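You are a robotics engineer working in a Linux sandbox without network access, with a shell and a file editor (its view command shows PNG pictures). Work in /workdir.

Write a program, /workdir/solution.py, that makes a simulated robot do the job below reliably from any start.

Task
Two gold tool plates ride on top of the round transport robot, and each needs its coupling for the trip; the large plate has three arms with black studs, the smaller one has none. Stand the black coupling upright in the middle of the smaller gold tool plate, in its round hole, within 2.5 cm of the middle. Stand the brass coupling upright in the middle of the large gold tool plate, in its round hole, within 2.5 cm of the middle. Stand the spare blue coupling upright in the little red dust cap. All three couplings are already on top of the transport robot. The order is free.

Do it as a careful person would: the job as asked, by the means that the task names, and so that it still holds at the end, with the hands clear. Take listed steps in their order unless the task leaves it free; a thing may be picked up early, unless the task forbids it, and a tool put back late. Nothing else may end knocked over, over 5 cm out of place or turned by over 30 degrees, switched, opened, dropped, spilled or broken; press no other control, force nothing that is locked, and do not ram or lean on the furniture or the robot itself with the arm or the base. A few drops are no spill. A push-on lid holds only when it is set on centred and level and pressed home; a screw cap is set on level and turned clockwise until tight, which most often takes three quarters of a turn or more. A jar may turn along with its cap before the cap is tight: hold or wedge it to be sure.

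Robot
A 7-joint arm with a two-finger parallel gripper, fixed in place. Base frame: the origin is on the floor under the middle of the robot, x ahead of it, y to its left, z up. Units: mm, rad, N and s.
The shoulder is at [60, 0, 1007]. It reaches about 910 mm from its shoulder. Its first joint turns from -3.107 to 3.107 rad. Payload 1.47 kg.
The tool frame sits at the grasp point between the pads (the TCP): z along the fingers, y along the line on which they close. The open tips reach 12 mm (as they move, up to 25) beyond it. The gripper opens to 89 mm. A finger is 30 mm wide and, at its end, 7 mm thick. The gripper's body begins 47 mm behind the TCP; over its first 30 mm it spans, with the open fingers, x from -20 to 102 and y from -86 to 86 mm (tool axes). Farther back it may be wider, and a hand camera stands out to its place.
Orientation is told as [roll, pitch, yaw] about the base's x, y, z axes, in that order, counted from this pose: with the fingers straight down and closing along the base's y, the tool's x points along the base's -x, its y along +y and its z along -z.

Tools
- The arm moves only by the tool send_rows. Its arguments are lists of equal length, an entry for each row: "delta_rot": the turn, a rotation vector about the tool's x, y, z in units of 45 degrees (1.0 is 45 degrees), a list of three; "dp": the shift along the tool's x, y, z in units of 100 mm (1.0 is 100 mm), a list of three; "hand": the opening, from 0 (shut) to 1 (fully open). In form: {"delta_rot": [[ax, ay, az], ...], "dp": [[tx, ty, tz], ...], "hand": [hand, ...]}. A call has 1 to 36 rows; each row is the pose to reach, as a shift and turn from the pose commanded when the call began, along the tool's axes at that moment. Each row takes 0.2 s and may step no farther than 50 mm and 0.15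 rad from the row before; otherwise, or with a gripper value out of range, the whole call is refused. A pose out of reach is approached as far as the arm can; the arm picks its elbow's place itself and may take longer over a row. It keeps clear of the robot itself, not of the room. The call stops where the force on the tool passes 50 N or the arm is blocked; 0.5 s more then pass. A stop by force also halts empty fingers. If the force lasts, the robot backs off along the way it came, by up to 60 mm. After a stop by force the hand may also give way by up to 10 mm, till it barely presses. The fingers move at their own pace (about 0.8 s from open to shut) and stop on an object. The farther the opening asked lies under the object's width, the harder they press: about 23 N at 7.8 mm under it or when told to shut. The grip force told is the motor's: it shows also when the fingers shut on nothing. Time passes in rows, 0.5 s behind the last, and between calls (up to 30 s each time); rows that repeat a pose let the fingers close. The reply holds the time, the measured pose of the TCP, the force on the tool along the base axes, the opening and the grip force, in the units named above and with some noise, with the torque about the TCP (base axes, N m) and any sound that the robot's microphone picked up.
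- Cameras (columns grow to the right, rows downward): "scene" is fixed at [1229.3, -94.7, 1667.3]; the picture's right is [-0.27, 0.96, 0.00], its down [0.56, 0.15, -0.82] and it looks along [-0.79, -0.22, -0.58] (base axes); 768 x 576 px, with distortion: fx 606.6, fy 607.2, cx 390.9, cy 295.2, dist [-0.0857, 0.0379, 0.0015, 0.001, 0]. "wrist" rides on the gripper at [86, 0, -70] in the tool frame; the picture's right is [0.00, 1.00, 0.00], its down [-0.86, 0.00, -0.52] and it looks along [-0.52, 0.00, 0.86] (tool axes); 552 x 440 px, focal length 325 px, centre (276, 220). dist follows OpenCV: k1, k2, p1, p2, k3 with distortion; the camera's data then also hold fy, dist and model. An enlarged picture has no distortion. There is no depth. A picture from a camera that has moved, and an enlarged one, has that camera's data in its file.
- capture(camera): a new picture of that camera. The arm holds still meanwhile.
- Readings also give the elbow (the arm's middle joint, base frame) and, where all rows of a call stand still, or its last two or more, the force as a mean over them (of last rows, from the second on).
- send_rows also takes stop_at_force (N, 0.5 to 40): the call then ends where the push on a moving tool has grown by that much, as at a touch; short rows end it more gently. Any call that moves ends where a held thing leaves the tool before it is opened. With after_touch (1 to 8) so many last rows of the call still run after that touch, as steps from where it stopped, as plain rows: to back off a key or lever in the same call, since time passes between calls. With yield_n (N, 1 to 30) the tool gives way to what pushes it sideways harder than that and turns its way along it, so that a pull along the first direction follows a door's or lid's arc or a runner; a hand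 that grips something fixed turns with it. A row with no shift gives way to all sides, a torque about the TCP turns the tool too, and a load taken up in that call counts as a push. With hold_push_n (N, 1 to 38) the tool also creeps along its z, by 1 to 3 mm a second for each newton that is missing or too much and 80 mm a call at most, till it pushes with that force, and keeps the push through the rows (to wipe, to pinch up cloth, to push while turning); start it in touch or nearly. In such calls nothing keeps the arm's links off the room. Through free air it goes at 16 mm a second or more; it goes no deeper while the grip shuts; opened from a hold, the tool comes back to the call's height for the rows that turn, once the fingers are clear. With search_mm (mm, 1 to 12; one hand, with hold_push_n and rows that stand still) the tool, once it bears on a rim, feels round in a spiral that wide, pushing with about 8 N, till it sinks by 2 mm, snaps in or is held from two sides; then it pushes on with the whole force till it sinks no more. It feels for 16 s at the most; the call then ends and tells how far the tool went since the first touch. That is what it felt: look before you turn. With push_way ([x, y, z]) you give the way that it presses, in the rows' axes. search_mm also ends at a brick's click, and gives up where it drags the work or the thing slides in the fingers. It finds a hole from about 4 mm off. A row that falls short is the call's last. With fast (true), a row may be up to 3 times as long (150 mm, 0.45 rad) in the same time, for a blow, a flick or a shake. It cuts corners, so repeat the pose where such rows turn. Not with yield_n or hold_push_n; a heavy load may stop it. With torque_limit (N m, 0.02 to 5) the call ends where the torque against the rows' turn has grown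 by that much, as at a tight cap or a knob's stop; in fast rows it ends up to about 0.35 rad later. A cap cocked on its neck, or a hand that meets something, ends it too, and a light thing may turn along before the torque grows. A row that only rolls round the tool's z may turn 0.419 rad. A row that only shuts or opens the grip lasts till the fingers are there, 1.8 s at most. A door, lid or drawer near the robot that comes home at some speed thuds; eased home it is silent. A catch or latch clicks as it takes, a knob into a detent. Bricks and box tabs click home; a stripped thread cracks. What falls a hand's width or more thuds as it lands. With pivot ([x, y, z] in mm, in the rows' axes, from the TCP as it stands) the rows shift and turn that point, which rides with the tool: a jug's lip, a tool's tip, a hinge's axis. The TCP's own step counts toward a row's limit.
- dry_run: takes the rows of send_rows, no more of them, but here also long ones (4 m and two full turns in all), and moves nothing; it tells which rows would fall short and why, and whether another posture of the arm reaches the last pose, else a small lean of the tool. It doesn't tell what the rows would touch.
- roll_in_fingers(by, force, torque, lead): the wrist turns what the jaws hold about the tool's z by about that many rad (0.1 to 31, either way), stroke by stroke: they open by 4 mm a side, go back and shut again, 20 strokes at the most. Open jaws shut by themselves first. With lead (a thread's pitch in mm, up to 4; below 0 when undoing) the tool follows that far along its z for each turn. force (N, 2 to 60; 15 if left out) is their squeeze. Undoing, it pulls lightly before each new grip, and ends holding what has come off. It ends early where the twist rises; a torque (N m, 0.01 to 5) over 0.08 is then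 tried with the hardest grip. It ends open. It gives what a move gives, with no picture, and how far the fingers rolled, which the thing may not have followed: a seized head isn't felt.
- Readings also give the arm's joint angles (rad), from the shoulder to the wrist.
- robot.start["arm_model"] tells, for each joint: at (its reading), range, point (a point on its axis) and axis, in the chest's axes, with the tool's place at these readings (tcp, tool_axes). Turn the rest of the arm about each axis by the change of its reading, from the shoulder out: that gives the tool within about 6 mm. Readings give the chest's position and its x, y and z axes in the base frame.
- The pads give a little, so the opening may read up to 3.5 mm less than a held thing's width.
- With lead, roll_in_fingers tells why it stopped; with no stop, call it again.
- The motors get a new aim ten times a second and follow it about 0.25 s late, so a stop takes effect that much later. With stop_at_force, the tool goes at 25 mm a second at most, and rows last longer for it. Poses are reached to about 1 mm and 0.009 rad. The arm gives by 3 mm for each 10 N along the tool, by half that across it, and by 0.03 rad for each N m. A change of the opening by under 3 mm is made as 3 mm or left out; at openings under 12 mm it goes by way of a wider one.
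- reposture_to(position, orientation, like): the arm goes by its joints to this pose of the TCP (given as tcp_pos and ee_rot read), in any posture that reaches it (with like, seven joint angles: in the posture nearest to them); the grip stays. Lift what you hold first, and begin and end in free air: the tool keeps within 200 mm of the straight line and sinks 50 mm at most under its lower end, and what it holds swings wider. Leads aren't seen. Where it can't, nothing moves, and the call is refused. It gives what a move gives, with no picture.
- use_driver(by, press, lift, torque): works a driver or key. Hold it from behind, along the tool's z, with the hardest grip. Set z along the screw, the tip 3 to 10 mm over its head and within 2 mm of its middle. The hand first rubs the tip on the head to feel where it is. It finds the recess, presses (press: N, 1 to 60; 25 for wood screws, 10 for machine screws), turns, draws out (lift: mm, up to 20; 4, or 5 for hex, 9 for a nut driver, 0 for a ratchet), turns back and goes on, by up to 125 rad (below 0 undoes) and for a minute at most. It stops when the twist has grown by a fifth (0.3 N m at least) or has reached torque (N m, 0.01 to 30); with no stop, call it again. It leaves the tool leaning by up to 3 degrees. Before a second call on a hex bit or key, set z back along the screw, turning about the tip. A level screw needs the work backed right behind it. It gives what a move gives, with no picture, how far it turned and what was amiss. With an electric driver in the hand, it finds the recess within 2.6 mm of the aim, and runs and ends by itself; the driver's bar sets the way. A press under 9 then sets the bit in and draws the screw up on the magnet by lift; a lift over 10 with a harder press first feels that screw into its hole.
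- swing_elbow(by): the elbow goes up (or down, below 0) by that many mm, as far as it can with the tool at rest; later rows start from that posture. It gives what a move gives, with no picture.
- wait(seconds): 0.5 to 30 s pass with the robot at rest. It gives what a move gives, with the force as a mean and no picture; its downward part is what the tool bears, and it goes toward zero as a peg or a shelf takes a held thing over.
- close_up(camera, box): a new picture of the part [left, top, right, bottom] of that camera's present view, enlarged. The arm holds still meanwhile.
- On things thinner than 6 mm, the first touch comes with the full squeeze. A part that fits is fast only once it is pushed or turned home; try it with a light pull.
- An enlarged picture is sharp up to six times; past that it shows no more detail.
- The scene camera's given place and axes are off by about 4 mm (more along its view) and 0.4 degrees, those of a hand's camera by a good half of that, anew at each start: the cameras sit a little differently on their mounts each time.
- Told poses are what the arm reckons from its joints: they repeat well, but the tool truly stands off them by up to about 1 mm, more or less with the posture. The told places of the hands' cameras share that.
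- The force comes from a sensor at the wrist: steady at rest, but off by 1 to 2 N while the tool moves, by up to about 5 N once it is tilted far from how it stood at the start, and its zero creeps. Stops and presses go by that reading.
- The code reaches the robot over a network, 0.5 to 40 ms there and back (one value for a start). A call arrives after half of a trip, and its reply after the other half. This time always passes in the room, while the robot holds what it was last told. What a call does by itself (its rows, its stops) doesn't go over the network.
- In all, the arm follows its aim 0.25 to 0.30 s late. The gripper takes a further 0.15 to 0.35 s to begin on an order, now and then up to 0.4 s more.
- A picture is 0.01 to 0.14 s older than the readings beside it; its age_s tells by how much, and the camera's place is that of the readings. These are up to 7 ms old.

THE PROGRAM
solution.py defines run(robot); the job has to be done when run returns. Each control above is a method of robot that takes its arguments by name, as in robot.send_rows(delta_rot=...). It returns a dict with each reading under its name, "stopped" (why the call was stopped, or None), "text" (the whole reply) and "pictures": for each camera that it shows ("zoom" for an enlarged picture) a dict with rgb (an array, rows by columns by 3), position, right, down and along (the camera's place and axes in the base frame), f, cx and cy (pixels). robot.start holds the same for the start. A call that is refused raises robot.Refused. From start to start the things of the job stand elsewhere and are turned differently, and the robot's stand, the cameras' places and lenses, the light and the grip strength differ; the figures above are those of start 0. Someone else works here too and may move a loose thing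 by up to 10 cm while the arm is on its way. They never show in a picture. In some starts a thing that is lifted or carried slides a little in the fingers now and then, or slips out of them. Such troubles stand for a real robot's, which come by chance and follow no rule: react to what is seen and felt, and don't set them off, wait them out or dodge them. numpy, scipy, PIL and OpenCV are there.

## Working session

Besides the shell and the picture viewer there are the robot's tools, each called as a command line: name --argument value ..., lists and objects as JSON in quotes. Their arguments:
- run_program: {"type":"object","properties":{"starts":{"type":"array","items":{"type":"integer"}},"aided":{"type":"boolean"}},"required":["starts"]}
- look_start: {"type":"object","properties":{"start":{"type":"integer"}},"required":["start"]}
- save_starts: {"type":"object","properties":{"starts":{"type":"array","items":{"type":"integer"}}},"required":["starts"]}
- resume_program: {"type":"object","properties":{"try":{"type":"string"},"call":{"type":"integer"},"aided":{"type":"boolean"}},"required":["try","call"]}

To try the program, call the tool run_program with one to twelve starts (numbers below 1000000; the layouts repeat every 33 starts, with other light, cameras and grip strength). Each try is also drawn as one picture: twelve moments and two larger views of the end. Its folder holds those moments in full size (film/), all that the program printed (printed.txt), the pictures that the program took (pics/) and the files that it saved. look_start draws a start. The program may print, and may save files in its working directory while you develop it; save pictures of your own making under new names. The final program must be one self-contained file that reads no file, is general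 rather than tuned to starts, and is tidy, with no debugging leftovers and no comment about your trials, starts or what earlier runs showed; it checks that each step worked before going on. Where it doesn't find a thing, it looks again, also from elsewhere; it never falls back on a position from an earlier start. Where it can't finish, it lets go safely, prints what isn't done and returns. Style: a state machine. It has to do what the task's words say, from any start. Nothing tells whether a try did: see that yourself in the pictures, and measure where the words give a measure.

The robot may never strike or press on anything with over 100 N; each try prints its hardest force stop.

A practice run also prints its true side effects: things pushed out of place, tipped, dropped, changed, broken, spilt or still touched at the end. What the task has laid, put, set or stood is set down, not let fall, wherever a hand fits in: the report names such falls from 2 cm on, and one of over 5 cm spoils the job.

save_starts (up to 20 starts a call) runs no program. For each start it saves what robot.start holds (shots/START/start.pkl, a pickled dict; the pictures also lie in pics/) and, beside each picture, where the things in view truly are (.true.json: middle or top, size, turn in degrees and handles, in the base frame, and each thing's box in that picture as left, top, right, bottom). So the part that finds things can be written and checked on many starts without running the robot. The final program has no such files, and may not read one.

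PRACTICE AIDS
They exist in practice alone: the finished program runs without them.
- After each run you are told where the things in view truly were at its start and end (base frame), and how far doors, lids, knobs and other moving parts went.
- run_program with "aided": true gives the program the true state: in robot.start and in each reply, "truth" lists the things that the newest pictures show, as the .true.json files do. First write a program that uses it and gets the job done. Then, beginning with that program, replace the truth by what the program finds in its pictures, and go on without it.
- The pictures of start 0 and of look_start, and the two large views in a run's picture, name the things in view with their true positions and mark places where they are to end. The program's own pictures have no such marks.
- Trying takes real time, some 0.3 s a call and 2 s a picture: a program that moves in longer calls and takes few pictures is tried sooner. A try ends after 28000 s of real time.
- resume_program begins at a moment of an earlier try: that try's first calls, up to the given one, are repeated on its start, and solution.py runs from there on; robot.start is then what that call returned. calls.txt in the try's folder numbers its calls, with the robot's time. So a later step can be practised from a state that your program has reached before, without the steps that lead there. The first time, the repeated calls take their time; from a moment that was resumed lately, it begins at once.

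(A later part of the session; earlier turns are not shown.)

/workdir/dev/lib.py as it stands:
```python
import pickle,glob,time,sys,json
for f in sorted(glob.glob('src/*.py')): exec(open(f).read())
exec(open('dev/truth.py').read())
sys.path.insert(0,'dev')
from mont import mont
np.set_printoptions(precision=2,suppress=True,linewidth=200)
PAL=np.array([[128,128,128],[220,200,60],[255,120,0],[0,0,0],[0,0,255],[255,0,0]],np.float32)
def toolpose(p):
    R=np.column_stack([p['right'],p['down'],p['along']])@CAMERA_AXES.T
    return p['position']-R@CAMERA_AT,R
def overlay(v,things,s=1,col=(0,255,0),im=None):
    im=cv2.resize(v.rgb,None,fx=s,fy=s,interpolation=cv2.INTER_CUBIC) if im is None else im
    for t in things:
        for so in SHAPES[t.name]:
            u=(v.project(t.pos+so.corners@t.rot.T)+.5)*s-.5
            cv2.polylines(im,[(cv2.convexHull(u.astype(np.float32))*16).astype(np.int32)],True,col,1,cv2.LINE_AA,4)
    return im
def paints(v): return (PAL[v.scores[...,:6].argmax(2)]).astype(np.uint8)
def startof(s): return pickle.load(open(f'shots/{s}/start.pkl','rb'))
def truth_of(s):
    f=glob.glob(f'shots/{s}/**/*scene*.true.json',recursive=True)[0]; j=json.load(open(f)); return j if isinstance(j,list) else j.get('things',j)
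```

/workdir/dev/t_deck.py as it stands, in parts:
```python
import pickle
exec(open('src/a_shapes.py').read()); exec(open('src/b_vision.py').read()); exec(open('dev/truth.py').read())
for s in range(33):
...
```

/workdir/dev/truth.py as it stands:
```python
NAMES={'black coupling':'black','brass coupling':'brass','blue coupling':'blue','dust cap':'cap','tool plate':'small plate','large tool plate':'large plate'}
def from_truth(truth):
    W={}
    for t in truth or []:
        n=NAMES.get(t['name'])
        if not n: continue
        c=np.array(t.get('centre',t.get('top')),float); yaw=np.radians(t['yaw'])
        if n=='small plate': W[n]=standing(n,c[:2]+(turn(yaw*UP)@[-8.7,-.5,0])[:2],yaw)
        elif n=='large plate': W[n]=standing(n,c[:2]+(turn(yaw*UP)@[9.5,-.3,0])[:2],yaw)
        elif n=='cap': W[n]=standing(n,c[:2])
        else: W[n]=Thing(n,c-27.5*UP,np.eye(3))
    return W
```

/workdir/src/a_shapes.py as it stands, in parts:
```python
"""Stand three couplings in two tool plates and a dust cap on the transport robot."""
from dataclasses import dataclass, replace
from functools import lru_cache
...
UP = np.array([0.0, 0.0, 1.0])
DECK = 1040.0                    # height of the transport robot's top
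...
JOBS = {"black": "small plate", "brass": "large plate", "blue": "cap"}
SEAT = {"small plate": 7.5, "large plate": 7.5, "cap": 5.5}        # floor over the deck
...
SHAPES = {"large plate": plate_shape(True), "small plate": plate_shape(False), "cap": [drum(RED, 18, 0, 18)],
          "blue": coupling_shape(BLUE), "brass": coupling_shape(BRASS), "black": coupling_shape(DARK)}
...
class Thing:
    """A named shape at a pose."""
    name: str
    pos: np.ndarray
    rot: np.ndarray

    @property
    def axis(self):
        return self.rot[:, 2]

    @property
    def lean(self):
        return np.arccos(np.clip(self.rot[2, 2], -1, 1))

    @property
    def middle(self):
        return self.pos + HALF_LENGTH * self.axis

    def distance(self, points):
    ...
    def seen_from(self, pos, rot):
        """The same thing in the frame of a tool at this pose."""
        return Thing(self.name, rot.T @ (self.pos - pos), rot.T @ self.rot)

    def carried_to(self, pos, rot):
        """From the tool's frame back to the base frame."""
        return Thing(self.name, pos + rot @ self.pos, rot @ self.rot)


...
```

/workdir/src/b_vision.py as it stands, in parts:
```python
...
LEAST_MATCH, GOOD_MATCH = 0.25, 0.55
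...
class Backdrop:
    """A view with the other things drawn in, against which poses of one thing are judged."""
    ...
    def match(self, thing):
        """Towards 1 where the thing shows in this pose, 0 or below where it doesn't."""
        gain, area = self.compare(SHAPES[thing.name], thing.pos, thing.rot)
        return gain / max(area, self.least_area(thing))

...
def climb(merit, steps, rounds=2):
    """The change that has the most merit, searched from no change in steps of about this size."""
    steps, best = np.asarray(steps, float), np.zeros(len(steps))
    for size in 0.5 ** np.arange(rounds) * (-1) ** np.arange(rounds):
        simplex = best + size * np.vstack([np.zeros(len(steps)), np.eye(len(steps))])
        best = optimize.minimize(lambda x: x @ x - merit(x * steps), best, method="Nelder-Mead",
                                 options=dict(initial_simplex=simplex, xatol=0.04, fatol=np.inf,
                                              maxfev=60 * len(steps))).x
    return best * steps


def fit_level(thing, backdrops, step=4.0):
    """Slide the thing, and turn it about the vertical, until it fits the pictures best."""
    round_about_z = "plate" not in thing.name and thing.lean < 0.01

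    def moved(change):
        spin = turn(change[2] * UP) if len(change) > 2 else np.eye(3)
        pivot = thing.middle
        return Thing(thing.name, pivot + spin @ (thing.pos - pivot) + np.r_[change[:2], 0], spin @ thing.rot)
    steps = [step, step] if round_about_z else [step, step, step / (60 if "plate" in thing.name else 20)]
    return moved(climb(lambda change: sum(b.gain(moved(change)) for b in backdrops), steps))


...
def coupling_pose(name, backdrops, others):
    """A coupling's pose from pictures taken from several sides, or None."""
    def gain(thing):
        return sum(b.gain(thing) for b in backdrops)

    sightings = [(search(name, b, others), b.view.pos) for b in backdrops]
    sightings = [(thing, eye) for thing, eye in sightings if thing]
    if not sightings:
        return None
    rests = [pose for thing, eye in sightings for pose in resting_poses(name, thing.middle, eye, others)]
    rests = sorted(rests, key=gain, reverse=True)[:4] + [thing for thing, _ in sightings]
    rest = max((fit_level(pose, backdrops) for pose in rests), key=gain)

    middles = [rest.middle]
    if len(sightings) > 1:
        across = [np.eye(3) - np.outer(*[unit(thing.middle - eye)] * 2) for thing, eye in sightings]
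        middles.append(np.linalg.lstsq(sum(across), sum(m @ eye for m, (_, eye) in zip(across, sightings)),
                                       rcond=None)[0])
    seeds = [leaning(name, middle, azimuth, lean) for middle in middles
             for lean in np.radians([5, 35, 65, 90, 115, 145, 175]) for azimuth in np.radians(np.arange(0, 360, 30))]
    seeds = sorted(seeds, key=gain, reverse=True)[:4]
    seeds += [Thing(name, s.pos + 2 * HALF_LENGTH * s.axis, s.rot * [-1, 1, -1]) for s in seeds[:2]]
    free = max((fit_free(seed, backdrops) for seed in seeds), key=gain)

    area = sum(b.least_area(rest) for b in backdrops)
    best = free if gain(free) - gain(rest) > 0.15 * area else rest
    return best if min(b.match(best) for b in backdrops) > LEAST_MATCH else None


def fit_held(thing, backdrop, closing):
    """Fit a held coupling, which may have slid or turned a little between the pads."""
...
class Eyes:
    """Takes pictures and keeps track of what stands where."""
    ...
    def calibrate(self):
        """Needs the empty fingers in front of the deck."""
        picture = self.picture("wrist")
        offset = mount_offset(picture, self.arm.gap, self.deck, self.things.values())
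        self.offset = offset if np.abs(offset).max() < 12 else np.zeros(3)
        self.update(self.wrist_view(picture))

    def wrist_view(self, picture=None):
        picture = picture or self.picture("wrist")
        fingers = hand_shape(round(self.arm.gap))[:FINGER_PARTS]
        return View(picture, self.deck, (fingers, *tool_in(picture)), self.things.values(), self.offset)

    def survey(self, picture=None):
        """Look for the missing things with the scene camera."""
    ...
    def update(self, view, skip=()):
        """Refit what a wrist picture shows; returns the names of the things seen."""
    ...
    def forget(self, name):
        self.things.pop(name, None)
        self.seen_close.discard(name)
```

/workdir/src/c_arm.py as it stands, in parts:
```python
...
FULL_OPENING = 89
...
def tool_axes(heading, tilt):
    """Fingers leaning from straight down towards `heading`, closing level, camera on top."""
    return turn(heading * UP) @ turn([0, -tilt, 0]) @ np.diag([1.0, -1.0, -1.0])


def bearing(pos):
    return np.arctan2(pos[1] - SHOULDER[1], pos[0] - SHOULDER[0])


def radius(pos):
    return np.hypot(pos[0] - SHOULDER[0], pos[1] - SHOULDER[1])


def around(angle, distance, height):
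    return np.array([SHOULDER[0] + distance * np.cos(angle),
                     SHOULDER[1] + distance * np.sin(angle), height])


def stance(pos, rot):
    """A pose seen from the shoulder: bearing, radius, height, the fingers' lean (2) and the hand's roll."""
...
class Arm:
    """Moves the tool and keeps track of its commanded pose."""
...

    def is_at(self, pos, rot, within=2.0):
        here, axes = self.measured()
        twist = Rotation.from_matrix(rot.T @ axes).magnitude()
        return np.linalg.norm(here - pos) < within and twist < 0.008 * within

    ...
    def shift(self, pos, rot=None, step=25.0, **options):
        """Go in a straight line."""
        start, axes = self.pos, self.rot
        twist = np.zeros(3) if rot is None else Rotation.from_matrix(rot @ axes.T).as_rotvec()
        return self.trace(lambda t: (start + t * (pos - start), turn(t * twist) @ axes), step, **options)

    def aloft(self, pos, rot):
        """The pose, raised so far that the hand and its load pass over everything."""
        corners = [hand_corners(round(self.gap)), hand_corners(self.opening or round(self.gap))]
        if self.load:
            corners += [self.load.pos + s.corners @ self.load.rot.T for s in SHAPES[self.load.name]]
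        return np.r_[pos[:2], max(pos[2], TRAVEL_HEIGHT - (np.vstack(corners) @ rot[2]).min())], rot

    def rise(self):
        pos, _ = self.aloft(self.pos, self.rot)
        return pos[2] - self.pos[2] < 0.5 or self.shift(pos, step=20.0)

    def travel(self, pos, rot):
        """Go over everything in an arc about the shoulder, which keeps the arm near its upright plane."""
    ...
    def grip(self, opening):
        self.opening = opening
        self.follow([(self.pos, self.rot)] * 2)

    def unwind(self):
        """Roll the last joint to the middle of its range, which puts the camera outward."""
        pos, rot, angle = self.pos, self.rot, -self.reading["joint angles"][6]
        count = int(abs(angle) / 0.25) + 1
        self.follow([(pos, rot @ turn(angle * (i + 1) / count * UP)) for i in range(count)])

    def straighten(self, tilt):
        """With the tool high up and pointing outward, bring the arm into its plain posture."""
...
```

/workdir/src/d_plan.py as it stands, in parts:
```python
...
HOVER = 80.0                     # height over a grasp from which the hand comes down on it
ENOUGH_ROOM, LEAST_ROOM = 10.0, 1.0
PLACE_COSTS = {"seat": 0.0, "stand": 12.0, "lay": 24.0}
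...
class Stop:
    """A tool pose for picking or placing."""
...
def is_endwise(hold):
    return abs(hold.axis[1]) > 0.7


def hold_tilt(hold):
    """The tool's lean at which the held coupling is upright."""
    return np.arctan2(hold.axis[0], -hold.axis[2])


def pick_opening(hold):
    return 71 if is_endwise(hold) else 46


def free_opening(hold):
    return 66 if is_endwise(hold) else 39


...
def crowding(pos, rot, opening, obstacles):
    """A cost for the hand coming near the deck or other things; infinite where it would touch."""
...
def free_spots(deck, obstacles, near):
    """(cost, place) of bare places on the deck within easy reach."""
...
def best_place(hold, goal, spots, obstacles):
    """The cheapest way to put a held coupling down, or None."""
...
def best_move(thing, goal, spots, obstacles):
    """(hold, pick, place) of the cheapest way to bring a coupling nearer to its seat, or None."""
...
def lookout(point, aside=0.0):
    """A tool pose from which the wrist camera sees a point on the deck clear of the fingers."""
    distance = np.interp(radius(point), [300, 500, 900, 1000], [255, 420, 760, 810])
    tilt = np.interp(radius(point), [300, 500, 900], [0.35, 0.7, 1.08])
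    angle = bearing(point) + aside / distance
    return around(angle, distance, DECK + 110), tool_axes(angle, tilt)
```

```bash
cd /workdir && python - <<'E'
s=open('src/b_vision.py').read()
s=s.replace("    return best if min(b.match(best) for b in backdrops) > LEAST_MATCH else None","    return best if sum(b.match(best) > LEAST_MATCH for b in backdrops) > 1 else None")
open('src/b_vision.py','w').write(s)
E
cat > src/e_job.py <<'E'


# ---------------------------------------------------------------- the job

MOST_LOOKS, MOST_SEARCHES = 30, 12       # per thing, before it is given up
TOUCH = 4.0                              # N at which a move among the things stops


class Job:
    """The state machine: each state is a method that returns the next state."""

    def __init__(self, robot):
        self.robot = robot
        self.arm = Arm(robot)
        self.eyes = Eyes(robot, self.arm)
        self.things = self.eyes.things
        self.queue = list(JOBS)          # couplings still to deal with; the first is in work
        self.set_down = set()            # couplings that the hand has let go of in their seats
        self.done = set()                # of these, the ones seen standing there
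        self.unchecked = set()           # done before the hand last handled another one
        self.parked = set()              # stood on a free spot for a new grasp
        self.count = Counter()
        self.hold = self.pick = self.place = None

    @property
    def name(self):
        return self.queue[0]

    @property
    def goal(self):
        return self.things.get(JOBS[self.name])

    def tally(self, event, name=None):
        self.count[event, name] += 1
        return self.count[event, name]

    # ---- finding things

    def begin(self):
        self.eyes.survey(self.robot.start["pictures"]["scene"])
        self.arm.unwind()
        for angle in (0.0, -1.2, 1.0):
            if self.eyes.deck is None:
                self.arm.travel(around(angle, 330, 1300), tool_axes(angle, 0.3))
                self.eyes.survey()
        if self.eyes.deck is None:
            return self.report
        self.stand_back()
        self.arm.straighten(OVERVIEW_TILT)
        self.eyes.calibrate()
        return self.choose

    def choose(self):
        """Make sure that everything has been seen from nearby, then take up the next coupling."""
        for name in SHAPES:
            if name not in self.things and self.count["searched", name] < MOST_SEARCHES:
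                return self.search
            if name in self.things and name not in self.eyes.seen_close and self.tally("visited", name) < 4:
                self.arm.travel(*lookout(self.things[name].middle))
                if name not in self.look():
                    self.eyes.forget(name)
                return self.choose
        if not self.queue:
            self.queue, self.unchecked = sorted(self.unchecked), set()
        if not self.queue:
            return self.finish
        if self.name in self.things and self.goal and self.tally("inspected", self.name) <= MOST_LOOKS:
            return self.inspect
        self.done.discard(self.queue.pop(0))
        return self.choose

    def search(self):
        """Look for what is missing with both cameras, each time from another place."""
        missing = [name for name in SHAPES if name not in self.things]
        self.eyes.survey()
        places = [(0, 0), (0, 190), (-190, 0), (0, -190), (190, 0), (150, 180), (150, -180), (-150, 180), (-150, -180)]
        for farther, aside in places:
            if all(name in self.things for name in missing):
                break
            deck = self.eyes.deck
            pos, rot = lookout(around(bearing(deck), radius(deck) + farther, DECK), aside)
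            self.arm.travel(pos + 40 * UP, rot)
            self.look()
            if any(name not in self.things for name in missing):
                self.eyes.survey()
        for name in missing:
            self.count["searched", name] += 1 if name in self.things else MOST_SEARCHES // 2
        return self.choose

    def inspect(self):
        """See from two sides or more how the coupling rests."""
        name, expected = self.name, self.things[self.name].middle
        self.arm.opening = FULL_OPENING
        side = 1 if bearing(self.arm.pos) > bearing(expected) else -1
        views, thing = [], None
        for aside in side * np.array([90, -90, 0]):
            self.arm.travel(*lookout(expected, aside))
            views.append(self.eyes.wrist_view())
            self.eyes.update(views[-1], skip=self.set_down | {name})
            if len(views) > 1:
                others = self.eyes.others(name)
                thing = coupling_pose(name, [Backdrop(view, others) for view in views], others)
            if thing:
                break
        self.done.discard(name)
        if not thing:
            self.eyes.forget(name)
            return self.choose
        self.things[name] = thing
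        self.eyes.seen_close.add(name)
        if np.linalg.norm((thing.middle - expected)[:2]) > 50:
            return self.choose
        if name in self.set_down and is_seated(thing, self.goal):
            self.done.add(self.queue.pop(0))
            return self.choose
        self.set_down.discard(name)
        return self.plan

    def plan(self):
        thing, others = self.things[self.name], self.eyes.others(self.name)
        spots = free_spots(self.eyes.deck, others, thing.pos)
        move = self.name in self.parked and thing.lean < 0.15 and best_move(thing, self.goal, [], others)
        move = move or best_move(thing, self.goal, spots, others)
        cramped = not move or move[1].cost > 15
        if cramped and len(self.queue) > 1 and self.tally("put off", self.name) < 3:
            self.queue.append(self.queue.pop(0))
            return self.choose
        if not move:
            if self.tally("no grasp", self.name) > 2:
                self.queue.pop(0)
            return self.choose
        self.hold, self.pick, self.place = move
        return self.approach

    # ---- moving a coupling

    def approach(self):
        """Come down on the coupling in stages, as long as it is seen to stay where it was."""
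        name, arm = self.name, self.arm
        planned, pos, rot = self.things[name], self.pick.pos, self.pick.rot
        arm.opening = pick_opening(self.hold)
        if not arm.travel(pos + HOVER * UP, rot):
            return self.choose
        for height in (HOVER / 2, 0.0):
            if name not in self.look() or not is_near(self.things[name], planned):
                return self.choose
            pos = pos + self.things[name].middle - self.hold.carried_to(pos, rot).middle
            if crowding(pos, rot, arm.opening, self.eyes.others(name)) > self.pick.cost + 12:
                return self.choose
            if not arm.shift(pos + height * UP, rot, stop_at_force=TOUCH):
                if arm.pos[2] > pos[2] + 4:
                    return self.choose
                arm.shift(arm.pos + 2.5 * UP)
        backdrop = Backdrop(self.eyes.wrist_view(), self.eyes.others(name))
        return self.grasp if is_near(fit_level(self.things[name], [backdrop]), planned) and (
            backdrop.match(self.things[name]) > LEAST_MATCH) else self.choose

    def grasp(self):
        arm = self.arm
        self.unchecked |= self.done
        arm.grip(0)
        if not arm.holds or (arm.gap > 40) != is_endwise(self.hold):
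            arm.grip(pick_opening(self.hold))
            return self.choose
        hold = self.things[self.name].seen_from(arm.pos, arm.rot)
        arm.load = replace(self.hold, pos=self.hold.pos + (hold.middle - self.hold.middle) * [1, 0, 1])
        self.count["missed", None] = 0
        arm.shift(arm.pos + HOVER * UP, step=20.0)
        return self.carry

    def carry(self):
        """Bring the coupling to where the camera sees both it and the place, and aim anew."""
        arm, place = self.arm, self.place
        if arm.holds:
            arm.travel(place.pos + HOVER * UP - standoff(place), place.rot)
        if not arm.holds:
            return self.lost
        goal = self.goal
        seen = self.look()
        if place.kind == "seat" and goal.name not in seen:
            self.eyes.forget(goal.name)
            self.eyes.survey()
        elif self.aim():
            return self.lower
        return self.replan

    def replan(self):
        """Choose another way to put the coupling down; after misses, a free spot for a new grasp."""
        misses = self.tally("missed")
        others = self.eyes.others(self.name)
        spots = free_spots(self.eyes.deck, others, self.arm.pos)
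        self.place = best_place(self.arm.load, self.goal if misses < 4 else None, spots, others)
        return self.carry if self.place and misses < 8 else self.give_up

    def lower(self):
        """Go down till the coupling is felt to stand."""
        arm = self.arm
        arrived = (arm.shift(*arm.aloft(self.place.pos, self.place.rot))
                   and arm.shift(self.place.pos + 28 * UP, stop_at_force=TOUCH))
        if arrived and arm.holds:
            self.look()
            if self.aim() and arm.shift(self.place.pos + 28 * UP, self.place.rot, stop_at_force=TOUCH):
                arm.shift(self.place.pos - 14 * UP, step=3.0, stop_at_force=3.0)
                if arm.holds and arm.reading["stopped"] and arm.pos[2] < self.place.pos[2] + 8:
                    return self.release
        return self.replan if arm.holds else self.lost

    def release(self):
        arm, name = self.arm, self.name
        self.things[name] = arm.load.carried_to(arm.pos, arm.rot)
        opening, arm.load = free_opening(arm.load), None
        arm.grip(opening)
        arm.rise()
        if self.place.kind == "seat":
            self.set_down.add(name)
        self.parked = {name} if self.place.kind == "stand" else set()
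        return self.choose

    def lost(self):
        """The coupling has left the fingers: get clear and find it again."""
        self.arm.load, self.parked = None, set()
        self.arm.rise()
        self.arm.grip(FULL_OPENING)
        self.eyes.forget(self.name)
        self.look()
        return self.choose

    # ---- ending

    def give_up(self):
        """Set what is held down on the nearest free spot."""
        arm = self.arm
        others = self.eyes.others(self.name)
        spots = free_spots(self.eyes.deck, others, arm.pos)
        self.place = best_place(arm.load, None, spots, others) or Stop("lay", self.pick.pos, self.pick.rot, 0.0)
        arm.travel(self.place.pos, self.place.rot)
        arm.shift(np.r_[arm.pos[:2], self.place.pos[2] - 14], step=3.0, stop_at_force=3.0)
        return self.release if arm.holds else self.lost

    def finish(self):
        self.arm.opening = FULL_OPENING
        self.stand_back()
        return self.report

    def report(self):
        for name, goal in JOBS.items():
            if name not in self.done:
                print(f"Not done: the {name} coupling does not stand in the {goal}.")
        if len(self.done) == len(JOBS):
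            print("All three couplings stand in their places.")

    # ---- helpers of the states

    def stand_back(self):
        angle = bearing(self.eyes.deck)
        self.arm.travel(around(angle, 470, 1275), tool_axes(angle, OVERVIEW_TILT))

    def look(self):
        """Take a wrist picture and refit what it shows, a held coupling too; returns the names seen."""
        arm, skip = self.arm, set(self.set_down)
        if arm.load:
            self.things[self.name] = arm.load.carried_to(arm.pos, arm.rot)
            skip.add(self.name)
        view = self.eyes.wrist_view()
        seen = self.eyes.update(view, skip)
        if arm.load and not is_endwise(arm.load):
            backdrop = Backdrop(view, self.eyes.others(self.name))
            self.things[self.name] = fit_held(self.things[self.name], backdrop, arm.rot[:, 1])
            arm.load = self.things[self.name].seen_from(arm.pos, arm.rot)
        return seen

    def aim(self):
        """Adjust the place to what was just seen; False if it no longer serves."""
        place, load = self.place, self.arm.load
        if place.kind == "seat":
            rot = tool_axes(np.arctan2(place.rot[0, 1], -place.rot[1, 1]), hold_tilt(load))
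            pos = self.goal.pos + SEAT[self.goal.name] * UP - rot @ load.pos
            if np.linalg.norm(pos - place.pos) > 20:
                return False
            self.place = place = replace(place, pos=pos, rot=rot)
        return crowding(place.pos + 2 * UP, place.rot, free_opening(load), self.eyes.others(self.name)) < np.inf


def run(robot):
    job = Job(robot)
    state, refusals = job.begin, 0
    while state:
        try:
            state = state()
        except robot.Refused as refusal:
            print(f"A call was refused: {refusal}")
            refusals += 1
            if refusals > 3 or job.eyes.deck is None:
                state = job.report
            else:
                state = job.give_up if job.arm.load else job.choose
E
python - <<'E'
s=open('/workdir/src/a_shapes.py').read()
s=s.replace("from dataclasses import","from collections import Counter\nfrom dataclasses import")
open('/workdir/src/a_shapes.py','w').write(s)
s=open('/workdir/src/c_arm.py').read()
s=s.replace('''    def is_at(''','''    @property
    def holds(self):
        return self.opening == 0 and self.gap > 15

    def is_at(''')
open('/workdir/src/c_arm.py','w').write(s)
s=open('/workdir/src/d_plan.py').read()
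s=s.replace("ENOUGH_ROOM, LEAST_ROOM =","OVERVIEW_TILT = 0.75\nENOUGH_ROOM, LEAST_ROOM =")
s+='''

def standoff(place):
    """How far short of a seat the camera sees it past the held coupling."""
    if place.kind != "seat":
        return np.zeros(3)
    tilt = np.arccos(-place.rot[2, 2])
    return np.interp(tilt, [0.5, 0.95, 1.25], [45, 85, 135]) * np.cross(UP, place.rot[:, 1])


def is_near(thing, planned):
    """Whether a coupling still rests about as a grasp was planned for."""
    return np.linalg.norm(thing.middle - planned.middle) < 8 and thing.axis @ planned.axis > np.cos(0.25)


def is_seated(thing, goal):
    offset = thing.pos - goal.pos - SEAT[goal.name] * UP
    return thing.lean < 0.2 and abs(offset[2]) < 7 and np.hypot(*offset[:2]) < (8 if goal.name == "cap" else 18)
'''
open('/workdir/src/d_plan.py','w').write(s)
E
cat > dev/harness.py <<'E'


import pickle,time,traceback
class Spy:
    def __init__(s,robot):
        s.r=robot; s.start=robot.start; s.Refused=robot.Refused; s.raw={}; s.shots=[]; s.job=None; s.state=''; s.note(robot.start); s.log=open('log.txt','w')
    def note(s,r):
        for t in r.get('truth') or []:
            if t['name'] in NAMES and 'centre' in t: s.raw[NAMES[t['name']]]=t
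    def __getattr__(s,k):
        f=getattr(s.r,k)
        def g(**a):
            r=f(**a); s.note(r)
            if k=='capture':
                j=s.job; T=lambda t:(t.name,t.pos,t.rot)
                s.shots.append(dict(tag=s.state,cam=a['camera'],pic=r['pictures'][a['camera']],truth=r.get('truth'),opening=j.arm.gap,pos=j.arm.pos,rot=j.arm.rot,name=j.queue[0] if j.queue else None,
                   things=[T(t) for t in j.things.values()],deck=j.eyes.deck,offset=j.eyes.offset,load=j.arm.load and T(j.arm.load)))
            if r.get('stopped'): s.p('      stop:',r['stopped'][:70],np.round(r['tcp_pos']),r['contact_force'],'gap',r['opening'])
            if r.get('elbow') and r['elbow'][2]<1130: s.p('      LOW ELBOW',r['elbow'],r['joint angles'])
            return r
        return g
    def p(s,*a): print(*a,file=s.log,flush=True)
    def err(s,n):
        j=s.job; t=j.things.get(n); r=s.raw.get(n)
        if t is None or r is None: return f'{n}:-'
        if n in JOBS:
            e=t.middle-np.array(r['centre'])-[0,0,.5]
            return f"{n}@{t.middle.round().astype(int)} e{e.round(1)} lean {np.degrees(t.lean):.0f}/{r['tilt']}"+(f" az {np.degrees(np.arctan2(t.axis[1],t.axis[0])):.0f}" if t.lean>.2 else '')
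        return f"{n} e{(t.pos-from_truth([r])[n].pos)[:2].round(1)}"
def drive(spy,job,state):
    while state:
        spy.state=n=state.__name__; name=job.queue[0] if job.queue else None; t=time.process_time(); k=len(spy.shots)
        state=state(); nx=state and state.__name__
        if n=='choose' and k==len(spy.shots): continue
        s=f"{job.arm.reading['time_s']:.0f}s #{len(spy.shots)-1} {n}>{nx} cpu{time.process_time()-t:.0f} "
        if n=='begin': s+=f"off {job.eyes.offset.round(1)} "+' '.join(spy.err(k) for k in SHAPES if k not in JOBS)
        elif n=='plan' and nx=='approach':
            s+=f"{'END' if is_endwise(job.hold) else ''}t{np.degrees(hold_tilt(job.hold)):.0f} pick {job.pick.cost:.0f} {np.degrees(stance(job.pick.pos,job.pick.rot)[3:]).round()} {job.place.kind} {job.place.cost:.0f} {np.degrees(stance(job.place.pos,job.place.rot)[3:]).round()}"
        elif name:
            s+=spy.err(name)
            if n in('carry','lower'): s+=' '+spy.err(JOBS[name])
            if n=='grasp': s+=f' gap {job.arm.gap}'
            if n=='lower': s+=f' touch {job.arm.pos[2]-job.place.pos[2]:.1f}'
        spy.p(s)
def run(robot):
    spy=Spy(robot); job=spy.job=Job(spy)
    try:
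        if 'prepare' in globals(): drive(spy,job,prepare(spy,job))
        else: drive(spy,job,job.begin)
    except Exception: spy.p(traceback.format_exc()); print('CRASH')
    if spy.raw:
        spy.capture(camera='scene'); W=from_truth(spy.raw.values())
        res=[(n,round(float(np.linalg.norm((W[n].pos-W[g].pos)[:2])),1),spy.raw[n]['centre'][2],spy.raw[n]['tilt']) for n,g in JOBS.items()]
        spy.p('RESULT',res)
    pickle.dump(spy.shots,open('data.pkl','wb'))
E
cat > build.sh <<'E'
#!/bin/bash
# ./build.sh final | dev [extra file]
if [ "$1" = final ]; then cat src/*.py > solution.py; else cat src/*.py dev/truth.py dev/harness.py $2 > solution.py; fi
python -c "import ast;ast.parse(open('solution.py').read())"
E
chmod +x build.sh; ./build.sh dev; python -m pyflakes solution.py 2>&1 | head
python - <<'E'
exec(open('/workdir/dev/lib.py').read().replace("glob.glob('src","glob.glob('/workdir/src"))
R=tool_axes(.7,.5); print(np.arctan2(R[0,1],-R[1,1]), np.cross(UP,R[:,1]), R[:,2])
E
```

```text
python3.13: No module named pyflakes
0.7 [ 0.76  0.64 -0.  ] [ 0.37  0.31 -0.88]
```

run_program --starts '[12,1]' --aided true

```text
start 12: the program ran to its end; ended at 473 s after 250 calls; force stops 0; side effects: none; picture: runs/012_start12/film.png
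truly, at the start (base frame, mm): black coupling middle [537.0, -247.0, 1067.0], turned -15.0 degrees; tool plate middle [683.0, -235.0, 1070.0], turned -175.0 degrees; brass coupling middle [390.0, -191.0, 1067.0], turned -115.0 degrees; large tool plate middle [567.0, -495.0, 1070.0], turned 16.0 degrees; blue coupling middle [630.0, -115.0, 1067.0], turned -96.0 degrees; dust cap top [389.0, -395.0, 1044.0], turned 6.0 degrees; dust cap middle [389.0, -395.0, 1049.0], turned 6.0 degrees
truly, at the end (base frame, mm): black coupling middle [692.0, -235.0, 1075.0], turned -37.0 degrees; tool plate middle [683.0, -235.0, 1070.0], turned -175.0 degrees; brass coupling middle [579.0, -495.0, 1075.0], turned -122.0 degrees; large tool plate middle [567.0, -495.0, 1070.0], turned 16.0 degrees; blue coupling middle [390.0, -397.0, 1073.0], turned -135.0 degrees; dust cap top [389.0, -395.0, 1044.0], turned 6.0 degrees; dust cap middle [389.0, -395.0, 1049.0], turned 6.0 degrees
truly, parts that move: transport robot stop button slides from 0 (shut) to 8 (open) mm: 0 at the start, 0 to 0 on the way, 0 at the end; transport robot power switch turns from 0 (shut) to 90 (open) degrees: 90 at the start, 90 to 90 on the way, 90 at the end; load booking button slides from 0 (shut) to 4 (open) mm: -0 at the start, -0 to -0 on the way, -0 at the end
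Not done: the brass coupling does not stand in the large plate.

start 1: the program ran to its end; ended at 1476 s after 1086 calls; force stops 0; side effects: dust cap tipped; dust cap was pushed out of place; picture: runs/012_start1/film.png
truly, at the start (base frame, mm): black coupling middle [354.0, 414.0, 1067.0], turned 60.0 degrees; tool plate middle [608.0, 557.0, 1070.0], turned -112.0 degrees; brass coupling middle [717.0, 91.0, 1067.0], turned -176.0 degrees; large tool plate middle [733.0, 299.0, 1070.0], turned 160.0 degrees; blue coupling middle [509.0, 89.0, 1067.0], turned 148.0 degrees; dust cap top [493.0, 244.0, 1044.0], turned -93.0 degrees; dust cap middle [493.0, 244.0, 1049.0], turned -93.0 degrees
truly, at the end (base frame, mm): black coupling middle [611.0, 564.0, 1075.0], turned 63.0 degrees; tool plate middle [608.0, 557.0, 1070.0], turned -112.0 degrees; brass coupling middle [728.0, 305.0, 1075.0], turned -140.0 degrees; large tool plate middle [733.0, 299.0, 1070.0], turned 160.0 degrees; blue coupling middle [406.0, 259.0, 1067.0], turned 22.0 degrees; dust cap top [471.0, 162.0, 1054.0], turned 127.0 degrees; dust cap middle [471.0, 162.0, 1049.0], turned 127.0 degrees
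truly, parts that move: transport robot stop button slides from 0 (shut) to 8 (open) mm: 0 at the start, 0 to 0 on the way, 0 at the end; transport robot power switch turns from 0 (shut) to 90 (open) degrees: 90 at the start, 90 to 90 on the way, 90 at the end
Not done: the blue coupling does not stand in the cap.
```

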